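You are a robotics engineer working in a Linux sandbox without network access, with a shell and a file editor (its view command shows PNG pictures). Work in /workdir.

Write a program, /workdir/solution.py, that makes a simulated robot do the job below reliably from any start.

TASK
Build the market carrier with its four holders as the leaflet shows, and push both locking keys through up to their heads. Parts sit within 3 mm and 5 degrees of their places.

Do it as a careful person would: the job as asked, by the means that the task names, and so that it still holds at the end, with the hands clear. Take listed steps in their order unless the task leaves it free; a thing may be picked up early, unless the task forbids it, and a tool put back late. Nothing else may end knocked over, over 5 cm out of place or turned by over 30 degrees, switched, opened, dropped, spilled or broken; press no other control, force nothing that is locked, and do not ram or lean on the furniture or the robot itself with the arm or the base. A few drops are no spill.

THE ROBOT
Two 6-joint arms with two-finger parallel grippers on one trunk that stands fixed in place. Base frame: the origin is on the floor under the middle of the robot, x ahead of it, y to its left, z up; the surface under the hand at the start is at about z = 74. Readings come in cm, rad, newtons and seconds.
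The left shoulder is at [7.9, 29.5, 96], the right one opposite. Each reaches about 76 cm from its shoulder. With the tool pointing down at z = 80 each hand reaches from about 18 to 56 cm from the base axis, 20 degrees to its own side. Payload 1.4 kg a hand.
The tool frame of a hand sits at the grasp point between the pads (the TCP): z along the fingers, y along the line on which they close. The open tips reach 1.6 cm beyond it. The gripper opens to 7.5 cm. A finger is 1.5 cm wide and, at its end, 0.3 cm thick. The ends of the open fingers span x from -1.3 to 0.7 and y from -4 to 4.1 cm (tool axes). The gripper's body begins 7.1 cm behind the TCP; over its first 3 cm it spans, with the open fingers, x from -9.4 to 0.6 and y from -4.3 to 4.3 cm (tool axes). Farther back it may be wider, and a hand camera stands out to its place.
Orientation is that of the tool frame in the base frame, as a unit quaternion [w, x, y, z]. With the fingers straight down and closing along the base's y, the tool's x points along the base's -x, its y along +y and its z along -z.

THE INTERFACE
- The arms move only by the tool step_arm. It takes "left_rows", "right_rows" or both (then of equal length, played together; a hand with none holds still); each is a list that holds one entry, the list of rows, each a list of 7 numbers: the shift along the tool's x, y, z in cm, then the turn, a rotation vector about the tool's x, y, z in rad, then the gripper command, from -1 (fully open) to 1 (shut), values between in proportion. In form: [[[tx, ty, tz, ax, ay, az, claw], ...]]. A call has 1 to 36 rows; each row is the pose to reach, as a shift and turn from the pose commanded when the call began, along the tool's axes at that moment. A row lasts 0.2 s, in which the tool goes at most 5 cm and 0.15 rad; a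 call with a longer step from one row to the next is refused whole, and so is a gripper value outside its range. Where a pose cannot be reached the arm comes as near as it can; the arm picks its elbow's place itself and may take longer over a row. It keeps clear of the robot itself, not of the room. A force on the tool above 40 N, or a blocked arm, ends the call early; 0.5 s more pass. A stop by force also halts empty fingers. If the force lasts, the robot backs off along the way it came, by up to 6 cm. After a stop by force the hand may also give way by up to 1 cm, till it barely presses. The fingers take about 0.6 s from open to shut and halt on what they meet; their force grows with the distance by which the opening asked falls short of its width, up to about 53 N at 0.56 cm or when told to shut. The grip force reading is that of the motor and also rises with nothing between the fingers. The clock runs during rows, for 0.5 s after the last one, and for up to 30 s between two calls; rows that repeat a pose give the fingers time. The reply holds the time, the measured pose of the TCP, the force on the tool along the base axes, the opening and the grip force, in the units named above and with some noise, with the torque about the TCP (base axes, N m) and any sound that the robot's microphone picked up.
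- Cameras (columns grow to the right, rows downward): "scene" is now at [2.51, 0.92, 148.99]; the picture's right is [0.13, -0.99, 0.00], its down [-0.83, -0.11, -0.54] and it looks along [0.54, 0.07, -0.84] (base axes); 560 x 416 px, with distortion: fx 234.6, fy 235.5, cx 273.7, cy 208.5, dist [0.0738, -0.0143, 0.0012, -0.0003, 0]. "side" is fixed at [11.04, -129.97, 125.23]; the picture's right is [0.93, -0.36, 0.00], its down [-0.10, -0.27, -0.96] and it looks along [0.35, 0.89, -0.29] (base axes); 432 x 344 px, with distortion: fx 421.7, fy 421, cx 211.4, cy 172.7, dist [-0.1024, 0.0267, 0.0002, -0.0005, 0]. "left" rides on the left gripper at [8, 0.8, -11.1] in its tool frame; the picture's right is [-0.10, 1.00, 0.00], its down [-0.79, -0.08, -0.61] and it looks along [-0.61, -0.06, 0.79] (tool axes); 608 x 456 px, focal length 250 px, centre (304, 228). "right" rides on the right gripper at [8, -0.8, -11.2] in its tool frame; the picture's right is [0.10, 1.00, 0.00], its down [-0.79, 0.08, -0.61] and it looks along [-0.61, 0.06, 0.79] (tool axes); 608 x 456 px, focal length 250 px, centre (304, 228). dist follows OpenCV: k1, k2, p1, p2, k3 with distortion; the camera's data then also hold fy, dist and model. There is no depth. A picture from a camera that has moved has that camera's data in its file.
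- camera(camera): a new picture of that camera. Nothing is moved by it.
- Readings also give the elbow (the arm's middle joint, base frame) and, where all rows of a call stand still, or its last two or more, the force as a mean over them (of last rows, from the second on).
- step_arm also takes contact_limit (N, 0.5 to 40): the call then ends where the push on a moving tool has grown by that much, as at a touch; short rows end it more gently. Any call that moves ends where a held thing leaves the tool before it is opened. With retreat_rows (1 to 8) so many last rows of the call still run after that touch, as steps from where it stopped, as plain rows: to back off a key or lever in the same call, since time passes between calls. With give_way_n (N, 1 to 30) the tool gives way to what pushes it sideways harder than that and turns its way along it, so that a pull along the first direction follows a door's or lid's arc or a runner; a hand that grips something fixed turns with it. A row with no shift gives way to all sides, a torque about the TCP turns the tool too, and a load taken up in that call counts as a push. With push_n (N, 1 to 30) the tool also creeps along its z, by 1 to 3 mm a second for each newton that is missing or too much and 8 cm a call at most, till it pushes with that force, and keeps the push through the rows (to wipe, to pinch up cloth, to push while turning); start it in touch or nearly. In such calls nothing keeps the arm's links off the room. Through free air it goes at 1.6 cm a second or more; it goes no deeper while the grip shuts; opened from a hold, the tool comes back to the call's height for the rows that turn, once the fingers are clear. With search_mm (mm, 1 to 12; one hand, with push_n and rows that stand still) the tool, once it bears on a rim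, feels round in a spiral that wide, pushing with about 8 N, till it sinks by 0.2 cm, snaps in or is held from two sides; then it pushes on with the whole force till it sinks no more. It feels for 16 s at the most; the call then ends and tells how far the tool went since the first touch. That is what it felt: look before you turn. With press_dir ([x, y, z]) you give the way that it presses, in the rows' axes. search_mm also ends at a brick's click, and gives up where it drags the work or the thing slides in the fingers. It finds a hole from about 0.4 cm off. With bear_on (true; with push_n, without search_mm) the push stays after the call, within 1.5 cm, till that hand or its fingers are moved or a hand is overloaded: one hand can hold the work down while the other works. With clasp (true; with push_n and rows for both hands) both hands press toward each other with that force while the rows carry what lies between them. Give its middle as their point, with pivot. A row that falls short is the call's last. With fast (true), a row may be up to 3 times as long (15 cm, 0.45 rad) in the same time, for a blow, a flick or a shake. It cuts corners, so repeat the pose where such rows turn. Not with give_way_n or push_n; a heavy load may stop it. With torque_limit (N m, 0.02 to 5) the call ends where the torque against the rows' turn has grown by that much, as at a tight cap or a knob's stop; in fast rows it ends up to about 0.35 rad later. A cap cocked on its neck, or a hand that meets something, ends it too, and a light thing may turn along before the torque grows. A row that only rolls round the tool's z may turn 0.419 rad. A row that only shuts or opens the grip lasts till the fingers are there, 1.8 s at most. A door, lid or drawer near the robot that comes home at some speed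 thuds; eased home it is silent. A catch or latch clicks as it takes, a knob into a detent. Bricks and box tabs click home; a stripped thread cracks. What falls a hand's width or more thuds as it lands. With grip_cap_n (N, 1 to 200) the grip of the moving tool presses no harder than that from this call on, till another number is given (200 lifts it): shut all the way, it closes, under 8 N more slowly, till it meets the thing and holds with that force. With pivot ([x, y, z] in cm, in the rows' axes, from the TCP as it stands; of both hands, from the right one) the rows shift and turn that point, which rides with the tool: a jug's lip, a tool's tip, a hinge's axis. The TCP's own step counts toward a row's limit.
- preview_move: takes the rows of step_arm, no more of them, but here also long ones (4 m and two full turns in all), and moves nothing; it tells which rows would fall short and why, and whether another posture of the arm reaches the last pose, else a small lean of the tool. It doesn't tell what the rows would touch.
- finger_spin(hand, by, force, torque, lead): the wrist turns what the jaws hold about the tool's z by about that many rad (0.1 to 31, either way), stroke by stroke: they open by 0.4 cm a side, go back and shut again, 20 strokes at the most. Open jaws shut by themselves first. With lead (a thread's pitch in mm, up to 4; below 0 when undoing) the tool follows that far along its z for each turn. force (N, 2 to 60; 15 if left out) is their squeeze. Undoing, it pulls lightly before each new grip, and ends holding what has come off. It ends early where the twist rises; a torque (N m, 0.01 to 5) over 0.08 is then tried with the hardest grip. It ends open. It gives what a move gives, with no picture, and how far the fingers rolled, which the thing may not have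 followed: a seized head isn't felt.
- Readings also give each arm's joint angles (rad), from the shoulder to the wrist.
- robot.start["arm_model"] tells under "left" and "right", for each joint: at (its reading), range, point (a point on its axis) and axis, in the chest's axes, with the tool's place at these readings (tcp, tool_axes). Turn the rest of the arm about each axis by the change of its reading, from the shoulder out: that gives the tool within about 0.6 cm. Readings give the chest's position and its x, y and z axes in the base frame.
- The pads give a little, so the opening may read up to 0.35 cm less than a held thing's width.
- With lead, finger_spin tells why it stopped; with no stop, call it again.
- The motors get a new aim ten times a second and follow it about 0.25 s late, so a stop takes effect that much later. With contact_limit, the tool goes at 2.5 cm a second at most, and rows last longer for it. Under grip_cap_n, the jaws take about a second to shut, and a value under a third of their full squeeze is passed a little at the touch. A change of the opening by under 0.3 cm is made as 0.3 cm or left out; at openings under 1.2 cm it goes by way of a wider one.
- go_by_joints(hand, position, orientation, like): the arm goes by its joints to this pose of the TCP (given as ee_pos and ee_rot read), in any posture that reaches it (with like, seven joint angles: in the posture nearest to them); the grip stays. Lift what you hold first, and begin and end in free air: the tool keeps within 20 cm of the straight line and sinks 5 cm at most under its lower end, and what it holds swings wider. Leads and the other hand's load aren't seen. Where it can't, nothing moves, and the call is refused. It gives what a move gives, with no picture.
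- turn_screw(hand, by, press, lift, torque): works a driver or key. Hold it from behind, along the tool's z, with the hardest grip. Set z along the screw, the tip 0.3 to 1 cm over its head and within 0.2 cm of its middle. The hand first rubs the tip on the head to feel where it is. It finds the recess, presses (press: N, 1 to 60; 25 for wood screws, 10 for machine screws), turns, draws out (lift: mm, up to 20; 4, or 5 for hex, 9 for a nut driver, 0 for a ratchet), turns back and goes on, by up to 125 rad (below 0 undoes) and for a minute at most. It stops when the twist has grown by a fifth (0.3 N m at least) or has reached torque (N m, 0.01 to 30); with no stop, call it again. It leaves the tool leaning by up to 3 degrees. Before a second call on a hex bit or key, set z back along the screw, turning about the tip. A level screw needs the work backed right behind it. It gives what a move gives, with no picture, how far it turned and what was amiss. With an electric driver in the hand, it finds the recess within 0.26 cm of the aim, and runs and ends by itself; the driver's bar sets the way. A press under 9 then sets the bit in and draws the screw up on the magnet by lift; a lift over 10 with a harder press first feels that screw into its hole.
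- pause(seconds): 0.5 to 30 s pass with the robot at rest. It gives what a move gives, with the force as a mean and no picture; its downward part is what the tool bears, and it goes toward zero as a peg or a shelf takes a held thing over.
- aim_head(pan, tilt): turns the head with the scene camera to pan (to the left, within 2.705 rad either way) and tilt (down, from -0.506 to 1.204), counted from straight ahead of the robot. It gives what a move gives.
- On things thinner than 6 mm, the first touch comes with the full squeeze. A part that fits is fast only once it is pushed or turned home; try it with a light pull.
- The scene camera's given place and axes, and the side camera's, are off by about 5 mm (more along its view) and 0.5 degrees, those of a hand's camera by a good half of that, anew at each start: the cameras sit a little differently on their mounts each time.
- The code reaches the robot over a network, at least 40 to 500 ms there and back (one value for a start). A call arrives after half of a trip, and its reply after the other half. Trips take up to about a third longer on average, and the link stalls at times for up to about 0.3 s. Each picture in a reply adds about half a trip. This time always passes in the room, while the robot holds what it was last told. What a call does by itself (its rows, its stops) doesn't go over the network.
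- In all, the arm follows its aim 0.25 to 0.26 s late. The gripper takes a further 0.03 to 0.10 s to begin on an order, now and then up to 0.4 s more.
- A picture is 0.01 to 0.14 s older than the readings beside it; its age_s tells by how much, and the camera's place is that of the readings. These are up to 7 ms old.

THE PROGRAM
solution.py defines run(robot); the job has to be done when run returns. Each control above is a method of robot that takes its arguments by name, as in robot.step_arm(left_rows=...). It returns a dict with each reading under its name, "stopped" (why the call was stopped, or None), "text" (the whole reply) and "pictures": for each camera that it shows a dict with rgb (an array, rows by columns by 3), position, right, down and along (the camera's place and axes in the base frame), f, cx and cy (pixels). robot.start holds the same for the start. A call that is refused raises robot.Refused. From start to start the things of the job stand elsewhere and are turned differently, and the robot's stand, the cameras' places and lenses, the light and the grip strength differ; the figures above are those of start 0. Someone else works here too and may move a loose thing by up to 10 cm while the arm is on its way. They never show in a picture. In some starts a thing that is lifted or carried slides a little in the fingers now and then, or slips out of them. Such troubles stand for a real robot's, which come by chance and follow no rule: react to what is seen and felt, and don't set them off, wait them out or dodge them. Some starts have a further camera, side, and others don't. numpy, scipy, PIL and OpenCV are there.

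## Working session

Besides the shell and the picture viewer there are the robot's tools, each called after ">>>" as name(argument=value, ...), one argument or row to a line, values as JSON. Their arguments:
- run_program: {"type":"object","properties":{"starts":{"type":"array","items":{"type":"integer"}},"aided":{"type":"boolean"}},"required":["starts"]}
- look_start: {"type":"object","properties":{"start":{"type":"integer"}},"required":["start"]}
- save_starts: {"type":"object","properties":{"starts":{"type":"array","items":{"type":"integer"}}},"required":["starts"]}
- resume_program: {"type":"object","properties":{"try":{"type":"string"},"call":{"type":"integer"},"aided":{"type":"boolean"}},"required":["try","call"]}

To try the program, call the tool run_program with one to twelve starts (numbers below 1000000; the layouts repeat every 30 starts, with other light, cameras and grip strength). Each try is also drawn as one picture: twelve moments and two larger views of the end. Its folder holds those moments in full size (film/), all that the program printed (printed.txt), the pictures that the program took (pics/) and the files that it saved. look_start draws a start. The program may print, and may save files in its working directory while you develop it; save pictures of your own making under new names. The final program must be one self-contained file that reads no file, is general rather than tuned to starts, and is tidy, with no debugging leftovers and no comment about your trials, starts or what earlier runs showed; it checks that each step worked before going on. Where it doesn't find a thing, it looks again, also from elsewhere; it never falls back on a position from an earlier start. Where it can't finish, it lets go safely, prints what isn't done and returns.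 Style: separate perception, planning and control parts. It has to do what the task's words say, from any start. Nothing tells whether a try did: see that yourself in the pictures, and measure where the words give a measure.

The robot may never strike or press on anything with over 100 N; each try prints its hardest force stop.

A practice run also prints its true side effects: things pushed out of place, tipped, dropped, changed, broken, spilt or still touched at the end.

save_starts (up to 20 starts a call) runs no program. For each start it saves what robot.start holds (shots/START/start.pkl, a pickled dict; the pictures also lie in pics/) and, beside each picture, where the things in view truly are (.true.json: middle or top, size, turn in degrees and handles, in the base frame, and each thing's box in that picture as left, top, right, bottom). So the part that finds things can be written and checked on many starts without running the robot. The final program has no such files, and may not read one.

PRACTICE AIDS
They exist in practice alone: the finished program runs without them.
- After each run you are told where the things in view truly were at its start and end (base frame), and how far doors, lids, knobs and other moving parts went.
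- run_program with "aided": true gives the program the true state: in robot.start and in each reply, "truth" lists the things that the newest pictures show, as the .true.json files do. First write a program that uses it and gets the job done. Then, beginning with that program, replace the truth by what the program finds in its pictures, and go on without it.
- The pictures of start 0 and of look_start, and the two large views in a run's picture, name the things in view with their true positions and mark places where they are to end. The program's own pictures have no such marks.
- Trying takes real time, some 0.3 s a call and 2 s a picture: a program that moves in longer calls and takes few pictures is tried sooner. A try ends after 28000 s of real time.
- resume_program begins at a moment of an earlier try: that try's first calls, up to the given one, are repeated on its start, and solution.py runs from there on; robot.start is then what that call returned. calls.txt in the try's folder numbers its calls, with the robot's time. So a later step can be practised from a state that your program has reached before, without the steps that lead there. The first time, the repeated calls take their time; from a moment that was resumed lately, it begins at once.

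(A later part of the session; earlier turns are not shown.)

```bash
cd /workdir && cat src/d0_vision.py src/d1_scene.py
```

```text
# ======================================================================================
# Perception: pictures and the fit of a shape's edges to them
# ======================================================================================

class Picture:
    """One picture, its lens, and how both arms stood: {hand: (angles, drive, gap)}."""

    BINS = 8

    def __init__(self, camera, data, postures):
        self.camera, self.postures = camera, postures
        self.rgb = np.asarray(data["rgb"])
        self.size = self.rgb.shape[1::-1]
        self.focal = float(data["f"]), float(data.get("fy", data["f"]))
        self.centre = float(data["cx"]) - 0.5, float(data["cy"]) - 0.5
        self.lens = [float(k) for k in data.get("dist", [0] * 5)]
        left, _, right = np.linalg.svd(np.c_[data["right"], data["down"], data["along"]])
        self.pose = self.given = pose(left @ right, data["position"])

    def project(self, points):
        """Pixels of points in the camera's frame."""
        scale = 1 / np.maximum(points[..., 2], 0.5)
        x, y = points[..., 0] * scale, points[..., 1] * scale
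        if any(self.lens):
            k1, k2, p1, p2, _ = self.lens
            r2 = np.minimum(x * x + y * y, 3.0)
            gain = 1 + k1 * r2 + k2 * r2 * r2 + 2 * p1 * y + 2 * p2 * x
            x, y = x * gain + p2 * r2, y * gain + p1 * r2
        return np.stack([x * self.focal[0] + self.centre[0], y * self.focal[1] + self.centre[1]], -1)

    def rays(self, pixels):
        """Points at depth 1 that show at these pixels."""
        matrix = np.array([[self.focal[0], 0, self.centre[0]], [0, self.focal[1], self.centre[1]], [0, 0, 1]])
        flat = cv2.undistortPoints(np.asarray(pixels, float).reshape(-1, 1, 2), matrix, np.array(self.lens))[:, 0]
        return np.c_[flat, np.ones(len(flat))]

    def within(self, pixels, border=4):
        x, y = pixels[..., 0], pixels[..., 1]
        return (x >= border) & (y >= border) & (x < self.size[0] - border) & (y < self.size[1] - border)

    def cells(self, pixels):
        """Rows and columns nearest to the pixels."""
        return tuple(np.clip((pixels[..., k] + 0.5).astype(np.int32), 0, self.size[k] - 1) for k in (1, 0))

    def colour(self):
        return self.rgb.astype(np.float32)

    def warmth(self):
        """Above about 0.1 on wood, and below about 0.04 on the table; glare counts as wood."""
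        soft = cv2.GaussianBlur(self.colour, (0, 0), 1.0)
        warmth = (soft[..., 0] - soft[..., 2]) / (soft[..., 0] + soft[..., 2] + 10)
        return np.where(soft[..., 0] > 200, np.maximum(warmth, 0.1), warmth)

    def edge_distances(self):
        """For each direction of an edge's normal, every pixel's distance from such an edge."""
        level = np.log(cv2.GaussianBlur(self.colour, (0, 0), 0.9) + 14)
        gx, gy = (cv2.Sobel(level, cv2.CV_32F, *axes, scale=0.125) for axes in ((1, 0), (0, 1)))
        xx, xy, yy = (gx * gx).sum(2), (gx * gy).sum(2), (gy * gy).sum(2)
        strength, angle = np.sqrt(xx + yy), 0.5 * np.arctan2(2 * xy, xx - yy)
        columns, rows = np.meshgrid(*map(np.arange, self.size))
        ridge = strength > 0.055
        for way in (-1, 1):
            ridge &= strength >= cv2.remap(strength, np.float32(columns + way * np.cos(angle)),
                                           np.float32(rows + way * np.sin(angle)), cv2.INTER_LINEAR)
        maps = [cv2.distanceTransform(np.uint8(~ridge | (np.abs(wrap(angle - k * np.pi / self.BINS, np.pi)) > 0.36)),
                                      cv2.DIST_L2, 3) for k in range(self.BINS)]
        return np.uint8(np.minimum(np.array(maps) * 8, 255))

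    def nearness(self, pixels, tangents, blur):
        """From 0 to 1: how near each pixel is to an edge that runs along its tangent."""
        bins = np.round(np.arctan2(tangents[..., 0], -tangents[..., 1]) * self.BINS / np.pi).astype(int) % self.BINS
        table = np.exp(-0.5 * (np.arange(256) / 8 / blur) ** 2)
        return table[self.edge_distances[(bins, *self.cells(pixels))]]

    def edge_offsets(self, pixels, normals, reach):
        """How far along its normal from each pixel an edge lies, and how clear (0 to 1) that is."""
        steps = np.arange(-reach - 1.5, reach + 1.6, 0.5)
        line = pixels[:, None] + steps[:, None] * normals[:, None]
        tangents = normals[:, None, ::-1] * (1, -1)
        profile = np.mean([cv2.remap(self.colour, np.float32(line + side * tangents), None, cv2.INTER_CUBIC,
                                     borderMode=cv2.BORDER_REPLICATE) for side in (-1.5, -0.5, 0.5, 1.5)], 0)
        slope = np.linalg.norm(profile[:, 2:] - profile[:, :-2], axis=2)
        contrast = (slope / (profile[:, 1:-1].mean(2) + 15))[:, 1:-1]
        before, here, after, steps = slope[:, :-2], slope[:, 1:-1], slope[:, 2:], steps[2:-2]
        merit = ((here > before) & (here >= after)) * np.minimum(contrast, 0.25) * np.exp(-1.4 * (steps / reach) ** 2)
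        best = np.arange(len(pixels)), merit.argmax(1)
        bend = np.minimum(before[best] - 2 * here[best] + after[best], -1e-6)
        offsets = steps[best[1]] + np.clip(0.25 * (before[best] - after[best]) / bend, -0.5, 0.5)
        return offsets, (merit[best] > 0) * np.clip((contrast[best] - 0.045) / 0.08, 0, 1)


def hidden(eye, points, screens):
    """Which points the screens, each (solid, pose, margin), hide from the eye."""
    out = np.zeros(len(points), bool)
    for solid, T, margin in screens:
        if out.all():
            break
        back = inverse(T)
        out[~out] = np.isfinite(solid.entry(apply(back, eye), apply(back, points[~out]), margin))
    return out


class Sight:
    """The edge points of a shape at pose T that a picture from a camera at pose C should show."""

    SPACING = 5.0

    def __init__(self, picture, C, shape, T, screens):
        self.picture, self.relative = picture, inverse(C) @ T
        self.points, self.directions = shape.edges, shape.directions
        pixels, tangents = self.traced(EYE)
        deep = apply(self.relative, self.points)[:, 2]
        chosen = np.flatnonzero(picture.within(pixels) & (deep > 2)
                                & (np.linalg.norm(tangents, axis=1) > 0.25 * picture.focal[0] / np.maximum(deep, 3)))
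        if len(chosen):
            chosen = chosen[~hidden(C[:3, 3], apply(T, self.points[chosen]), screens + [(shape, T, -0.01)])]
        lean = np.round(np.arctan2(tangents[chosen, 1], tangents[chosen, 0]) * 4 / np.pi) % 4
        cells = np.floor(pixels[chosen] / self.SPACING) @ (4, 4000) + lean
        chosen = chosen[np.unique(cells, return_index=True)[1]]
        self.points, self.directions = self.points[chosen], self.directions[chosen]
        self.inner = shape.inner[~hidden(C[:3, 3], apply(T, shape.inner), screens)] if len(chosen) else shape.inner[:0]

    def __len__(self):
        return len(self.points)

    def traced(self, motion, every=1):
        """Pixels and their tangents after one motion of the shape, or each of many."""
        T = self.relative @ motion
        points = self.points[::every]
        pixels = self.picture.project(apply(T, points))
        return pixels, (self.picture.project(apply(T, points + 0.1 * self.directions[::every])) - pixels) * 10

    def scales(self):
        """Pixels to a centimetre at each point."""
        return self.picture.focal[0] / np.maximum(apply(self.relative, self.points)[:, 2], 2)

    def flow(self, motion):
        """How the pixels (n, 2, 6) move with a small further motion of the shape."""
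        nudged = self.picture.project(apply(self.relative @ motion @ from_vector(1e-4 * np.eye(7, 6)), self.points))
        return np.moveaxis(nudged[:6] - nudged[6], 0, -1) * 1e4

    def likeness(self, motions, blur, every):
        pixels, tangents = self.traced(motions, every)
        return ((self.picture.nearness(pixels, tangents, blur) - 0.3) * self.picture.within(pixels)).sum(1)

    def measure(self, motion, reach):
        """Rows, offsets and weights of the equations that tie a further motion to the picture's edges."""
        pixels, tangents = self.traced(motion)
        normals = unit(tangents[:, ::-1] * (1, -1))
        offsets, weights = self.picture.edge_offsets(pixels, normals, reach)
        return np.einsum("ni,nij->nj", normals, self.flow(motion)), offsets, weights * self.picture.within(pixels)

    def bare(self, motion):
        """For the points inside the shape: whether the picture shows the table there instead."""
        points = apply(self.relative @ motion, self.inner)
        pixels = self.picture.project(points[points[:, 2] > 3])
        return self.picture.warmth[self.picture.cells(pixels[self.picture.within(pixels)])] < 0.04


class Fit:
    """The motion of a shape, likely under the covariance, that best lays its edges on those in the sights."""

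    PIXEL_NOISE, SHAPE_NOISE = 0.7, 0.05

    def __init__(self, sights, covariance, rng):
        self.sights, self.prior = sights, np.linalg.inv(covariance)
        self.count = sum(map(len, sights))
        fits = [self.refined(start) for start in self.starts(np.linalg.cholesky(covariance), rng)]
        _, self.motion, self.information, self.hits = max(fits, key=lambda fit: fit[0])
        self.surprise = self.motion @ self.prior @ self.motion
        self.share = self.hits / self.count
        bare = np.concatenate([s.bare(from_vector(self.motion)) for s in sights])
        self.bare = bare.sum() / (len(bare) + 2)

    def starts(self, root, rng):
        """A few motions worth refining, from a random search that narrows down."""
        flow = np.vstack([s.flow(EYE).reshape(-1, 6) for s in self.sights]) @ root
        _, spreads, modes = np.linalg.svd(flow / np.sqrt(self.count), full_matrices=False)
        if spreads[0] < 0.9:
            return [np.zeros(6)]
        every, basis, free = self.count // 90 + 1, modes @ root.T, spreads > 0.4

        def best(draws, blur, count):
            merit = sum(s.likeness(from_vector(draws @ basis), blur, every) for s in self.sights)
            ranked = draws[np.argsort((draws ** 2).sum(1) * 0.4 - merit)[:300]]
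            kept = []
            while len(ranked) and len(kept) < count:
                kept.append(ranked[0])
                ranked = ranked[np.linalg.norm((ranked - ranked[0]) * spreads, axis=1) > 1.3 * blur]
            return np.array(kept)

        count = int(np.clip(8 * np.prod(np.maximum(1, 0.9 * spreads)), 60, 9000))
        draws = np.vstack([np.zeros(6), 1.25 * free * rng.normal(size=(count, 6))])
        draws = best(draws, 3.5 if count > 2000 else 2.2, 3 + count // 600)
        for step, blur in ((2.5, 2.2), (1.3, 1.5), (0.7, 1.2))[0 if count > 500 else 1:]:
            moves = free * np.minimum(0.6, step / (spreads + 1e-9)) * rng.normal(size=(len(draws), 50, 6))
            draws = best(np.vstack([draws, (draws[:, None] + moves).reshape(-1, 6)]), blur, max(2, len(draws) // 2))
        return draws[:3] @ basis

    def refined(self, motion):
        variances = self.PIXEL_NOISE ** 2 + np.concatenate([self.SHAPE_NOISE * s.scales() for s in self.sights]) ** 2
        for reach in (3.0, 2.0, 1.5):
            T = from_vector(motion)
            rows, offsets, clear = map(np.concatenate, zip(*[s.measure(T, reach) for s in self.sights]))
            step = np.zeros(6)
            for width in (0.45 * reach, 0.35 * reach, 0.3 * reach):
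                misses = offsets - rows @ step
                weighted = rows.T * clear / (1 + (misses / width) ** 2) / variances
                information = weighted @ rows
                step = np.linalg.solve(information + self.prior, weighted @ offsets - self.prior @ motion)
            motion = to_vector(T @ from_vector(step))
        hits = clear @ np.exp(-0.5 * ((offsets - rows @ step) / 0.7) ** 2)
        return hits - 0.4 * motion @ self.prior @ motion, motion, information, hits
# ======================================================================================
# Perception: one estimate of arms, cameras and parts together
# ======================================================================================

TABLE_TOP = 74.0


def lying(slide, spin):
    """Spreads of a thing that lies flat on something and is this uncertain in place and heading."""
    return np.array([slide, slide, 0.015, 0.002, 0.002, spin])


IN_RACK = np.array([0.1, 0.08, 0.02, 0.03, 0.03, 0.006])
SLIP = np.array([0.04, 0.003, 0.04, 0.002, 0.015, 0.002])


class Thing:
    """A part. It rides on its parent: a hand, another thing, or None for the table."""

    def __init__(self, name, shape, slot):
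        self.name, self.shape, self.slot = name, shape, slot
        self.parent = self.local = None
        self.seen = self.missed = 0

    @property
    def known(self):
        return self.local is not None


class Scene:
    """A Kalman filter over the errors of both arms, the head camera and every part's pose."""

    SLOTS = {"left": slice(0, 36), "right": slice(36, 72), "scene": slice(72, 78)}
    SPREAD = np.r_[ArmModel.SPREAD, ArmModel.SPREAD, 0.5, 0.5, 0.9, [0.009] * 3, np.zeros(6 * 20)]

    def __init__(self, seats, postures):
        self.arms = {hand: ArmModel(hand, seats[hand]) for hand in SIDE}
        self.head = np.zeros(6)
        self.postures = dict(postures)
        self.things, self.furniture = [], []
        self.rng = np.random.default_rng(1)
        self.covariance = np.diag(self.SPREAD ** 2)

    # ---- where things are, and how that depends on the errors

    def tool(self, hand, postures=None):
        return self.arms[hand].tool(*(postures or self.postures)[hand][:2])

    def pads(self, hand):
        return self.tool(hand) @ shift(*PAD_MIDDLE)

    def pose(self, item, postures=None):
        """The pose of a thing, of a hand, or of the base frame (None)."""
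        if item is None:
            return EYE
        if item in SIDE:
            return self.tool(item, postures)
        return self.pose(item.parent, postures) @ item.local

    def sensitivity(self, item, postures=None):
        """The motion, in the base frame, of a thing or hand for each of the errors."""
        out = np.zeros((6, len(self.covariance)))
        if item in SIDE:
            out[:, self.SLOTS[item]] = self.arms[item].sensitivity(*(postures or self.postures)[item][:2])
        elif item is not None:
            out = self.sensitivity(item.parent, postures)
            out[:, item.slot] = adjoint(self.pose(item, postures))
        return out

    def camera(self, picture):
        if picture.camera in SIDE:
            return self.tool(picture.camera, picture.postures) @ self.arms[picture.camera].seat()
        return picture.given @ from_vector(self.head)

    def camera_sensitivity(self, picture):
        slot, in_hand = self.SLOTS[picture.camera], picture.camera in SIDE
        out = self.sensitivity(picture.camera if in_hand else None, picture.postures)
        out[:, slot][:, ArmModel.SEAT if in_hand else slice(6)] = adjoint(self.camera(picture))
        return out

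    def doubt(self, item, other, T):
        """Spreads of one item's pose against another's, at the pose T and along its axes."""
        rows = adjoint(inverse(T)) @ (self.sensitivity(item) - self.sensitivity(other))
        return np.sqrt(np.diag(rows @ self.covariance @ rows.T))

    def known(self, shape=None):
        return [t for t in self.things if t.known and shape in (None, t.shape)]

    def held(self, hand):
        return next((thing for thing in self.known() if thing.parent == hand), None)

    def robot_screens(self, picture):
        """The robot's own parts that can stand before a camera."""
        out = [(TRUNK_SOLID, EYE, 0.3)]
        for hand, (q, drive, gap) in picture.postures.items():
            *limbs, tool = self.arms[hand].links(q, drive)
            own = hand == picture.camera
            out += [(solid, T, 0.0) for solid, T in zip(LIMB_SOLIDS, limbs)]
            out += [(FINGER_SOLIDS[side], tool @ shift(y=side * gap / 2), 0.13 if own else 0.3) for side in (-1, 1)]
            out += [(PALM_SOLID, tool, 0.0)] + ([] if own else [(CAMERA_SOLID, tool, 0.0)])
        return out

    def screens(self, picture):
        """For each known thing, and for the robot and the furniture under None: what it may hide."""
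        out = {thing: [(thing.shape, self.pose(thing, picture.postures), -0.01)] for thing in self.known()}
        return {None: self.robot_screens(picture) + self.furniture, **out}

    # ---- changes

    def add(self, name, shape):
        first = 78 + 6 * len(self.things)
        self.things.append(Thing(name, shape, slice(first, first + 6)))
        return self.things[-1]

    def put(self, thing, parent, T, spreads, axes=None):
        """Start afresh on a thing: it rides on the parent, at the pose T in the base frame."""
        thing.parent, thing.local = parent, inverse(self.pose(parent)) @ T
        thing.seen = thing.missed = 0
        self.covariance[thing.slot] = self.covariance[:, thing.slot] = 0
        self.loosen(thing, spreads, axes)

    def stir(self, thing, spreads, axes=None):
        """The covariance of a motion of the thing, about its origin and the base's axes unless others are given."""
        T, rows = self.pose(thing), np.zeros((len(self.covariance), 6))
        rows[thing.slot] = adjoint(inverse(T) @ (shift(*T[:3, 3]) if axes is None else axes)) * spreads
        return rows @ rows.T

    def loosen(self, thing, spreads, axes=None):
        self.covariance += self.stir(thing, spreads, axes)

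    def mishap(self, thing, hands):
        """The covariance for when the thing was shifted, or one of these hands stands off its model."""
        if thing.parent in SIDE:
            out = self.stir(thing, 10 * SLIP, self.pads(thing.parent))
        elif thing.parent is None:
            out = self.stir(thing, lying(0.4, 0.3 / thing.shape.radius))
        else:
            extent = np.maximum(-thing.shape.low, thing.shape.high)
            spreads = np.r_[[0.25] * 3, 0.3 / np.sqrt(extent @ extent - extent ** 2)]
            wedged = thing.shape in (BLOCK, HOLDER) and thing.seen >= 2
            out = self.stir(thing, spreads * (not wedged), self.pose(thing))
        for hand in hands:
            out[self.drift(hand), self.drift(hand)] += (3 * ArmModel.SPREAD[ArmModel.DRIFT]) ** 2
        return out

    def drift(self, hand):
        return np.arange(len(self.covariance))[self.SLOTS[hand]][ArmModel.DRIFT]

    def moved(self, postures):
        """The arms now stand so; their drift is forgotten as far as they have gone."""
        for hand, (q, _, _) in postures.items():
            before = self.postures[hand][0]
            kept = np.exp(-np.abs(q - before) / 0.1 - travel(q, before) / 40)
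            drift = self.drift(hand)
            self.arms[hand].errors[ArmModel.DRIFT] *= kept
            self.covariance[drift] *= kept[:, None]
            self.covariance[:, drift] *= kept
            self.covariance[drift, drift] += (1 - kept ** 2) * ArmModel.SPREAD[ArmModel.DRIFT] ** 2
        self.postures = dict(postures)

    def correct(self, change):
        for hand, arm in self.arms.items():
            arm.errors += change[self.SLOTS[hand]]
        self.head += change[self.SLOTS["scene"]]
        for thing in self.known():
            thing.local = thing.local @ from_vector(change[thing.slot])

    # ---- pictures

    def sight(self, picture, thing, screens):
        others = [s for owner, group in screens.items() if owner is not thing for s in group]
        return Sight(picture, self.camera(picture), thing.shape, self.pose(thing, picture.postures), others)

    def observe(self, picture, things=None):
        """Learn from a picture, and note in it the things that it showed and those that it should have."""
        screens = self.screens(picture)
        sights = {thing: self.sight(picture, thing, screens) for thing in things or self.known()}
        fits, misses = {}, []
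        for thing in sorted(sights, key=lambda t: -len(sights[t])):
            sight = sights[thing]
            if len(sight) < 12:
                break
            unsure = [] if any(t.parent not in SIDE for t in fits) else list(SIDE.keys() & {picture.camera})
            fit = self.match(sight, thing, unsure)
            if fit and self.shifted(sight, fit) > 5:
                screens = self.screens(picture)
                sights = {t: self.sight(picture, t, screens) for t in sights}
                fit = self.match(sights[thing], thing, unsure) if len(sights[thing]) >= 12 else None
            if fit:
                fits[thing] = fit
                thing.seen, thing.missed = thing.seen + 1, 0
            elif len(sight) >= 25:
                misses.append(thing)
                bare = sight.bare(EYE)
                thing.missed += bare.sum() > 0.4 * len(bare) + 2
        picture.pose, picture.fits, picture.misses = self.camera(picture), fits, misses

    def review(self, pictures):
        """Learn everything anew from these pictures, starting from the present estimate."""
        now = self.postures
        self.covariance = np.diag(self.SPREAD ** 2)
        for thing in self.known():
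            self.loosen(thing, IN_RACK if thing.parent else lying(0.3, 0.3 / thing.shape.radius))
        for picture in pictures:
            self.moved(picture.postures)
            self.observe(picture)
        self.moved(now)

    @staticmethod
    def shifted(sight, fit):
        """How many pixels the fit moved the edges."""
        return np.linalg.norm(sight.traced(from_vector(fit.motion))[0] - sight.traced(EYE)[0], axis=1).mean()

    def match(self, sight, thing, unsure):
        """Fit one thing to a picture and, if it is there, update the estimate; a long step moves the mean only."""
        picture = sight.picture
        T = self.pose(thing, picture.postures)
        sight.relative = inverse(self.camera(picture)) @ T
        rows = adjoint(inverse(T)) @ (self.sensitivity(thing, picture.postures) - self.camera_sensitivity(picture))
        middle = adjoint(shift(*sight.points.mean(0)))
        blur = np.linalg.norm(apply(sight.relative, sight.points.mean(0))) / picture.focal[0]
        noise = middle * np.r_[[0.01 + 0.12 * blur] * 3, [0.0008 + 0.12 * blur / thing.shape.radius] * 3]
        expected = rows @ self.covariance @ rows.T + noise @ noise.T
        fit = Fit([sight], expected, self.rng)
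        if fit.share < 0.65 and len(sight) >= 25:
            mishap = self.mishap(thing, unsure)
            wider = expected + rows @ mishap @ rows.T
            other = Fit([sight], wider, self.rng)
            if other.share > max(0.55, fit.share + 0.15) and other.bare <= 0.25:
                fit, expected = other, wider
                self.covariance += mishap
        if fit.share < 0.42 + 2 / len(sight) or fit.bare > 0.25 or fit.surprise > 45:
            return None
        gain = self.covariance @ rows.T @ fit.prior
        self.correct(gain @ fit.motion)
        if self.shifted(sight, fit) <= 5:
            self.covariance -= gain @ (expected - np.linalg.inv(fit.prior + fit.information)) @ gain.T
            self.covariance = (self.covariance + self.covariance.T) / 2
        return fit
```

```bash
cd /workdir && cat src/d2_finder.py src/d3_stock.py src/g0_survey.py
```

```text
# ======================================================================================
# Perception: finding parts whose places aren't known
# ======================================================================================

class Outlook:
    """A picture made ready for a search: how deep it sees, and where it shows nothing but table."""

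    CELL, FAR = 4, 160.0

    def __init__(self, scene, picture):
        self.picture, self.pose = picture, picture.pose
        self.screens = [s for group in scene.screens(picture).values() for s in group]
        grid = np.stack(np.meshgrid(*[np.arange(self.CELL / 2, n + self.CELL / 2, self.CELL) for n in picture.size]), -1)
        self.ends = apply(self.pose, picture.rays(grid) * self.FAR)
        self.depth = np.full(grid.shape[:2], self.FAR)
        self.cover(scene.robot_screens(picture))
        robot = cv2.dilate(np.uint8(self.depth < self.FAR), np.ones((3, 3)))
        robot = np.kron(robot, np.ones((self.CELL, self.CELL)))[:picture.size[1], :picture.size[0]] > 0
        self.bareness = cv2.distanceTransform(np.uint8((picture.warmth < 0.045) & ~robot), cv2.DIST_L2, 3)
        self.cover(scene.furniture + [(t.shape, scene.pose(t, picture.postures), 0.1) for t in scene.known()])

    def cover(self, screens):
        for solid, T, margin in screens:
            back = inverse(T)
            entry = solid.entry(apply(back, self.pose[:3, 3]), apply(back, self.ends), margin)
            self.depth = np.minimum(self.depth, entry.reshape(self.depth.shape) * self.FAR)

    def locate(self, points):
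        """Pixels and depths of points in the base frame, and whether the picture has them in sight."""
        back = np.float32(inverse(self.pose))
        local = (np.float32(points).reshape(-1, 3) @ back[:3, :3].T + back[:3, 3]).reshape(points.shape)
        pixels = self.picture.project(local)
        framed = self.picture.within(pixels) & (local[..., 2] > 3)
        rows, columns = self.picture.cells(pixels)
        return pixels, local[..., 2], framed, framed & (local[..., 2] < self.depth[rows // self.CELL, columns // self.CELL])


@functools.cache
def template(shape):
    """Some edge points of a shape, directions to see it from, and which points show from each."""
    chosen = spread_out(shape.edges, int(30 + 6 * shape.radius))
    sides = unit(np.random.default_rng(0).normal(size=(2000, 3)))
    sides = sides[spread_out(sides, 120)]
    shown = np.array([np.isinf(shape.entry(shape.middle + 60 * side, shape.edges[chosen])) for side in sides])
    return shape.edges[chosen], shape.directions[chosen], sides, shown


class Finder:
    """Searches some pictures for parts: by colour first, then by edges, then by a close fit."""

    STEP = 0.6

    def __init__(self, scene, pictures, bounds, rejected=()):
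        self.scene, self.rejected = scene, rejected
        self.outlooks = [Outlook(scene, picture) for picture in pictures]
        self.grid = np.stack(np.meshgrid(*[np.arange(a, b, self.STEP) for a, b in bounds], [0.0], indexing="ij"), -1)[:, :, 0]
        self.layers = {}

    def admit(self, thing):
        """A thing that has just been found hides what is behind it."""
        screens = [(thing.shape, self.scene.pose(thing), -0.01)]
        for outlook in self.outlooks:
            outlook.cover(screens)
            outlook.screens += screens
        self.layers = {}

    def layer(self, height):
        """For the grid at about this height: the share of pictures that show unexplained wood; -inf where none can be."""
        index = round(height / self.STEP)
        if index not in self.layers:
            points = self.grid + UP * index * self.STEP
            framed, against, shown, support = np.zeros((4, *self.grid.shape[:2]))
            for outlook in self.outlooks:
                pixels, deep, inside, in_sight = outlook.locate(points)
                cells = outlook.picture.cells(pixels)
                framed += inside
                against += inside & (outlook.bareness[cells] > 1 + 0.7 * outlook.picture.focal[0] / np.maximum(deep, 3))
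                shown += in_sight
                explained = outlook.depth[cells[0] // outlook.CELL, cells[1] // outlook.CELL] < outlook.FAR
                support += in_sight * np.clip((outlook.picture.warmth[cells] - 0.04) / 0.1, 0, 1) * (1 - 0.55 * explained)
            possible = against <= framed // 6
            for thing in self.scene.known():
                local = apply(inverse(self.scene.pose(thing)), points[possible])
                possible[possible] = ((local < thing.shape.low + 0.5) | (local > thing.shape.high - 0.5)).any(1)
            self.layers[index] = np.where(possible, support / (shown + 0.5), -np.inf)
        return self.layers[index]

    def candidates(self, shape, rest, level):
        """Poses of the resting shape that the pictures' colours allow."""
        middle = apply(rest, shape.middle)
        rest = shift(-middle[0], -middle[1], level) @ rest
        reach = np.linalg.norm(apply(rest, shape.corners)[:, :2], axis=1).max()
        sweep = np.pi if len(shape.twins) > 1 and abs(rest[2, 2]) > 0.99 else 2 * np.pi
        border, (rows, columns) = int(reach / self.STEP) + 2, self.grid.shape[:2]
        layers = [np.pad(self.layer(z), border, constant_values=-np.inf) for z in apply(rest, shape.inner)[:, 2]]
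        poses, merits = [], []
        for T in turn(2, np.linspace(0, sweep, int(sweep * reach / 0.8) + 1, endpoint=False)) @ rest:
            offsets = np.round(apply(T, shape.inner)[:, :2] / self.STEP).astype(int) + border
            merit = sum(layer[i:i + rows, j:j + columns] for layer, (i, j) in zip(layers, offsets)) / len(layers)
            poses.append(turn(2, np.zeros((merit > 0.3).sum()), self.grid[merit > 0.3]) @ T)
            merits.append(merit[merit > 0.3])
        return np.vstack(poses)[np.argsort(-np.concatenate(merits))[:8000]]

    def likeness(self, shape, poses, every):
        points, directions, sides, shown = template(shape)
        out = np.zeros(len(poses))
        for i in range(0, len(poses), 2000):
            T = poses[i:i + 2000]
            here, beyond = apply(T, points[::every]), apply(T, (points + 0.1 * directions)[::every])
            for outlook in self.outlooks:
                pixels, deep, _, in_sight = outlook.locate(here)
                tangents = outlook.locate(beyond)[0] - pixels
                side = (apply(inverse(T), outlook.pose[:3, 3]) - shape.middle) @ sides.T
                near = outlook.picture.nearness(pixels, tangents, 2.0)
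                out[i:i + 2000] += ((near - 0.35) * in_sight * shown[side.argmax(1), ::every]).sum(1)
        return out

    def fit(self, shape, T, spreads):
        """The close fit of the shape near T, with these spreads along the base's axes: (pose, fit)."""
        sights = [s for o in self.outlooks for s in [Sight(o.picture, o.pose, shape, T, o.screens)] if len(s) >= 6]
        if not sights:
            return T, None
        rows = adjoint(inverse(T) @ shift(*apply(T, shape.middle))) * spreads
        fit = Fit(sights, rows @ rows.T, self.scene.rng)
        return T @ from_vector(fit.motion), fit

    def ruled_out(self, shape, T):
        """Whether the shape at T would stand in another thing, or where it has turned out not to be."""
        return (any(t.shape.distance(apply(inverse(self.scene.pose(t)) @ T, shape.inner)).min() < -0.15 for t in self.scene.known())
                or any(other is shape and mismatch(shape, T, place) < 2 for other, place in self.rejected))

    def find(self, shape, rests, level=TABLE_TOP):
        """Yields poses at which the pictures show the shape, the clearest first; admit each before the next."""
        poses = np.vstack([self.candidates(shape, rest, level) for rest in rests])
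        poses = poses[np.argsort(-self.likeness(shape, poses, 3))[:1200]]
        while len(poses):
            merit = self.likeness(shape, poses, 1)
            ranked, found = poses[np.argsort(-merit)[:(merit > 0).sum()]], []
            for _ in range(6):
                if len(ranked):
                    T, fit = self.fit(shape, ranked[0], np.array([0.35, 0.35, 0.08, 0.01, 0.01, 0.5 / shape.radius]))
                    if fit and fit.count >= 30 and fit.share > 0.55 and fit.bare < 0.15 and not self.ruled_out(shape, T):
                        found.append((fit.hits - 0.5 * fit.count, T))
                    ranked = ranked[mismatch(shape, ranked, ranked[0]) > 1.3]
            if not found:
                return
            T = max(found, key=lambda item: item[0])[1]
            yield T
            poses = poses[np.linalg.norm(apply(poses, shape.middle) - apply(T, shape.middle), axis=1) > 1.5]


def mismatch(shape, poses, T):
    """How far the shape's corners at the pose(s) lie from those at T or at its twin."""
    corners = cuboid(*np.c_[shape.low, shape.high])
    return np.min([np.linalg.norm(apply(poses, corners) - apply(T @ twin, corners), axis=-1).max(-1)
                   for twin in shape.twins], 0)
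# ======================================================================================
# Perception: taking stock of the kit
# ======================================================================================

LOOSE_KIT = [("holder", HOLDER, 4), ("upright", UPRIGHT, 2), ("handle bar", BAR, 1),
             ("seat block", BLOCK, 4), ("locking key", KEY, 2)]
NAMES = {LONG: "long divider", CROSS: "cross divider", CARD: "stall card", RACK: "rack", FLOOR: "carrier floor",
         **{shape: name for name, shape, _ in LOOSE_KIT}}


class Stock:
    """The kit's parts in the scene, and the table and the leaflet as far as they are known."""

    def __init__(self, scene):
        self.scene = scene
        self.floor, self.rack = (scene.add(NAMES[shape], shape) for shape in (FLOOR, RACK))
        self.racked = [scene.add(NAMES[shape], shape) for shape, _ in RACK_LOAD]
        for name, shape, count in LOOSE_KIT:
            for _ in range(count):
                scene.add(name, shape)
        self.table = self.leaflet = None
        self.rejected = []

    def missing(self, shape=None):
        return [t for t in self.scene.things if not t.known and shape in (None, t.shape)]

    def reject(self, thing):
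        """The thing is not where it seemed to be found."""
        self.rejected.append((thing.shape, self.scene.pose(thing)))
        thing.local = None

    def finder(self, pictures):
        middle = self.table if self.table is not None else self.scene.pose(self.floor)[:2, 3] + (8, -1)
        return Finder(self.scene, pictures, np.c_[middle - TABLE_HALF, middle + TABLE_HALF], self.rejected)

    def find_floor(self, picture):
        for T in Finder(self.scene, [picture], ((15, 90), (-45, 45))).find(FLOOR, FLOOR.rests):
            self.scene.put(self.floor, None, FLOOR.at_rest(T, TABLE_TOP), lying(1.0, 0.03))
            self.scene.observe(picture)
            break
        return self.floor.known

    def find_furniture(self, pictures):
        """The table lies about the floor, and the leaflet stands behind it."""
        finder, (x, y) = self.finder(pictures), self.scene.pose(self.floor)[:2, 3]
        self.table = finder.fit(TABLE, shift(x + 8, y - 1, TABLE_TOP), np.array([2, 2, 0.1, 0.002, 0.002, 0.005]))[0][:2, 3]
        self.leaflet = finder.fit(LEAFLET, shift(x + 16.5, y, TABLE_TOP), np.array([2, 5, 0.3, 0.005, 0.02, 0.12]))[0]
        self.scene.furniture = [(LEAFLET, self.leaflet, 0.3)]

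    def find_rack(self, finder):
        for T in finder.find(FULL_RACK, FULL_RACK.rests):
            T = RACK.at_rest(T, TABLE_TOP)
            self.scene.put(self.rack, None, T, lying(0.3, 0.02))
            for thing, (_, place) in zip(self.racked, RACK_LOAD):
                self.scene.put(thing, self.rack, T @ place, IN_RACK, T @ place)
            for thing in (self.rack, *self.racked):
                finder.admit(thing)
            break

    def find_loose(self, finder, shape, rests, level=TABLE_TOP):
        wanted = self.missing(shape)
        for thing, T in zip(wanted, finder.find(shape, rests, level) if wanted else ()):
            self.scene.put(thing, None, shape.at_rest(T, level), lying(0.3, 0.3 / shape.radius))
            finder.admit(thing)

    def take(self, pictures):
        """Find what is missing, the large parts first: they bring the pictures into line for the small ones."""
        for shapes in ((RACK, HOLDER, UPRIGHT, BAR), (HOLDER, UPRIGHT, BAR, BLOCK, KEY)):
            finder = self.finder(pictures)
            for shape in shapes:
                if shape is not RACK:
                    self.find_loose(finder, shape, shape.rests[:1])
                elif not self.rack.known:
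                    self.find_rack(finder)
            self.scene.review(pictures)

    def search(self, pictures):
        """Find what is missing, however it lies, on the table or on the carrier's floor."""
        finder = self.finder(pictures)
        if not self.rack.known:
            self.find_rack(finder)
        for level, shape in itertools.product((TABLE_TOP, TABLE_TOP + FLOOR_TOP), NAMES):
            if shape not in (RACK, FLOOR) and (self.rack.known or shape not in dict(RACK_LOAD)):
                self.find_loose(finder, shape, shape.rests, level)
# ======================================================================================
# The job: moving about and getting to know the table
# ======================================================================================

class Explorer:
    """Moves the arms through free air and looks at things."""

    def __init__(self, robot):
        self.rig = Rig(robot)
        self.scene, self.arms = self.rig.scene, self.rig.arms
        self.planner = Planner(self.scene, self.rig.lenses)
        self.stock = Stock(self.scene)
        self.floor = self.stock.floor
        self.excused = []

    def go(self, hand, q, short=0.0):
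        """Take the arm on a clear path to these motor angles, or till so short of them."""
        arm = self.arms[hand]
        space = self.planner.space(hand, max(arm.gap, arm.opening))
        for margin in (2.2, 1.2, 0.6) if space.gaps(q, with_load=False)[0] > -0.5 else ():
            path = find_path(space, arm.q, q, self.planner.rng, margin)
            if path is not None:
                return arm.follow(timed(space, path, short))
        self.planner.shunned[hand].append(arm.model.tool(q))
        raise Trouble(f"no clear path for the {hand} arm")

    def park(self, hand):
        arm = self.arms[hand]
        if travel(arm.q, PARKED) > 5:
            self.go(hand, PARKED)
        if arm.was_stopped:
            arm.renew_aim()

    def park_both(self):
        """Either arm may stand in the other's way."""
        with contextlib.suppress(Trouble):
            self.park("left")
        self.park("right")
        self.park("left")

    def look(self, camera):
        picture = self.rig.photo(camera)
        self.scene.observe(picture)
        return picture

    def look_from(self, hand, target, side, distance, around=10.0):
        """A picture of the target from about that side, or None where the camera can't get there."""
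        for scatter in (0.15, 0.4):
            for q in self.planner.viewpoints(hand, np.asarray(target, float), side, distance, scatter, around=around)[:2]:
                with contextlib.suppress(Trouble):
                    self.go(hand, q)
                    return self.look(hand)
        return None

    def find_floor(self):
        for hand, arm in self.arms.items():
            arm.follow(np.linspace(arm.q, arm.q - (0, 0.4, 0, 0, 0, 0), 9)[1:])
            arm.opening = 0
        self.park_both()
        for pan, tilt in ((0, 0.95), (0.15, 0.85), (-0.15, 1.05)):
            self.rig.note(self.rig.robot.aim_head(pan=pan, tilt=tilt))
            picture = self.rig.photo("scene")
            if self.stock.find_floor(picture):
                return picture
        raise Trouble("the carrier floor is nowhere to be seen")

    def tour(self):
        """Pictures from high above: of the floor from several sides, then of the table's ends."""
        middle, pictures = self.scene.pose(self.floor)[:3, 3], []
        for hand, side in SIDE.items():
            for offset, way, distance in [((0, 0), (-0.2, 0.3), 42), ((-5, 0), (-0.7, 0), 42), ((-10, 8), (0.2, 0.3), 40),
                                          ((-12, 32), (0.3, -0.3), 42), ((2, 36), (-0.6, -0.4), 44),
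                                          ((12, 38), (-0.3, -0.1), 40), ((-4, 42), (-0.1, -0.4), 42), ((-16, 38), (0, 0), 40)]:
                target = middle + (offset[0], side * offset[1], 0)
                pictures.append(self.look_from(hand, target, (way[0], side * way[1], 1), distance, 14))
            self.park(hand)
        return [picture for picture in pictures if picture is not None]

    def survey(self):
        pictures = [self.find_floor(), *self.tour()]
        self.scene.review(pictures)
        self.stock.find_furniture(pictures)
        self.stock.take(pictures)
        self.planner.room = surroundings(self.stock.table) + [(self.stock.leaflet @ T, half) for T, half in LEAFLET.boxes]
        self.planner.unexplored = []

    def views(self, target, distance):
        """Pictures of a place from three sides, by a free hand if one is near enough."""
        hand = "left" if target[1] > 0 else "right"
        if self.scene.held(hand) is not None and abs(target[1]) < 22:
            hand = OTHER[hand]
        self.park(OTHER[hand])
        pictures = [self.look_from(hand, target, side, distance) for side in ((-0.4, 0, 1), (0.1, 0.5, 1), (0.1, -0.5, 1))]
        return [picture for picture in pictures if picture is not None]

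    def confirm(self, thing):
        """Whether new pictures bear out where a thing seems to have been found."""
        pictures = self.views(apply(self.scene.pose(thing), thing.shape.middle), 30)
        shares = [p.fits[thing].share if thing in p.fits else 0.3 for p in pictures if thing in (*p.fits, *p.misses)]
        return not shares or np.mean(shares) > 0.6

    def search(self, places, boxes):
        """Look at one place after the other till no part is missing; they may stand anywhere in the boxes."""
        overview, self.stock.rejected = self.look("scene"), []
        with self.planner.supposing(boxes):
            for x, y in places:
                missing = self.stock.missing()
                pictures = [overview, *self.views((x, y, TABLE_TOP), 36)] if missing else []
                for _ in range(3 if missing else 0):
                    self.stock.search(pictures)
                    false = [t for t in missing if t.known and t.parent is None and not self.confirm(t)]
                    for thing in false:
                        self.stock.reject(thing)
                    if not false:
                        break
                    missing = false

    def search_table(self, near=None):
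        """Search all of the table for what is missing, first near this place or near things of its kind."""
        missing = self.stock.missing()
        if missing:
            if near is None:
                near = np.mean([self.scene.pose(t)[:2, 3] for t in self.scene.known(missing[0].shape) or [self.floor]], 0)
            places = [self.stock.table + (x, y) for y in (42, 21, 0, -21, -42) for x in (-24, -6, 12)]
            self.search(sorted(places, key=lambda place: np.linalg.norm(place - near)),
                        [span(14, 110, -70, 70, 60, TABLE_TOP + max(t.shape.high[2] for t in missing))])
        if self.stock.missing():
            raise Trouble(f"a {self.stock.missing()[0].name} can't be found")

    def find_base(self, base):
        """Look for the floor or the rack, which take along what is on them. Returns a picture of it."""
        hand = next(hand for hand in SIDE if self.scene.held(hand) is None)
        for camera in ("scene", *SIDE):
            self.scene.loosen(base, lying(4.0, 0.2))
            if base in self.look(camera).fits:
                break
        self.park_both()
        self.scene.loosen(base, lying(0.5, 0.03))
        picture = self.look_from(hand, self.scene.pose(base)[:3, 3], (-0.4, 0, 1), 38) or self.look("scene")
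        if base not in picture.fits:
            base.missed = 1
            raise Trouble(f"the {base.name} can't be found")
        return picture

    def find_again(self, *things):
        """Look for things that are not where they were."""
        lost = []
        for thing in things:
            thing.missed = 0
            if thing.shape in (FLOOR, RACK):
                self.find_base(thing)
            elif thing.parent is not self.stock.rack or thing in self.find_base(thing.parent).misses:
                lost.append(thing)
        places = [apply(self.scene.pose(thing), thing.shape.middle)[:2] for thing in lost]
        boxes = [span(x - 15, x + 15, y - 15, y + 15, 60, TABLE_TOP + thing.shape.high[2]) for thing, (x, y) in zip(lost, places)]
        for thing in lost:
            thing.local = None
        if lost:
            self.search(places, boxes)
            self.search_table(places[0])

    def heed(self, *pictures):
        """Find the things on the table that these pictures miss. Returns whether the arms had to look for any."""
        lost = {t: self.scene.pose(t) for t in self.scene.known() if t.parent is None and t not in self.excused
                and any(t in p.misses for p in pictures) and not any(t in p.fits for p in pictures)}
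        self.find_again(*lost)
        self.excused += [t for t, T in lost.items() if mismatch(t.shape, self.scene.pose(t), T) < 0.7]
        return bool(lost)
```

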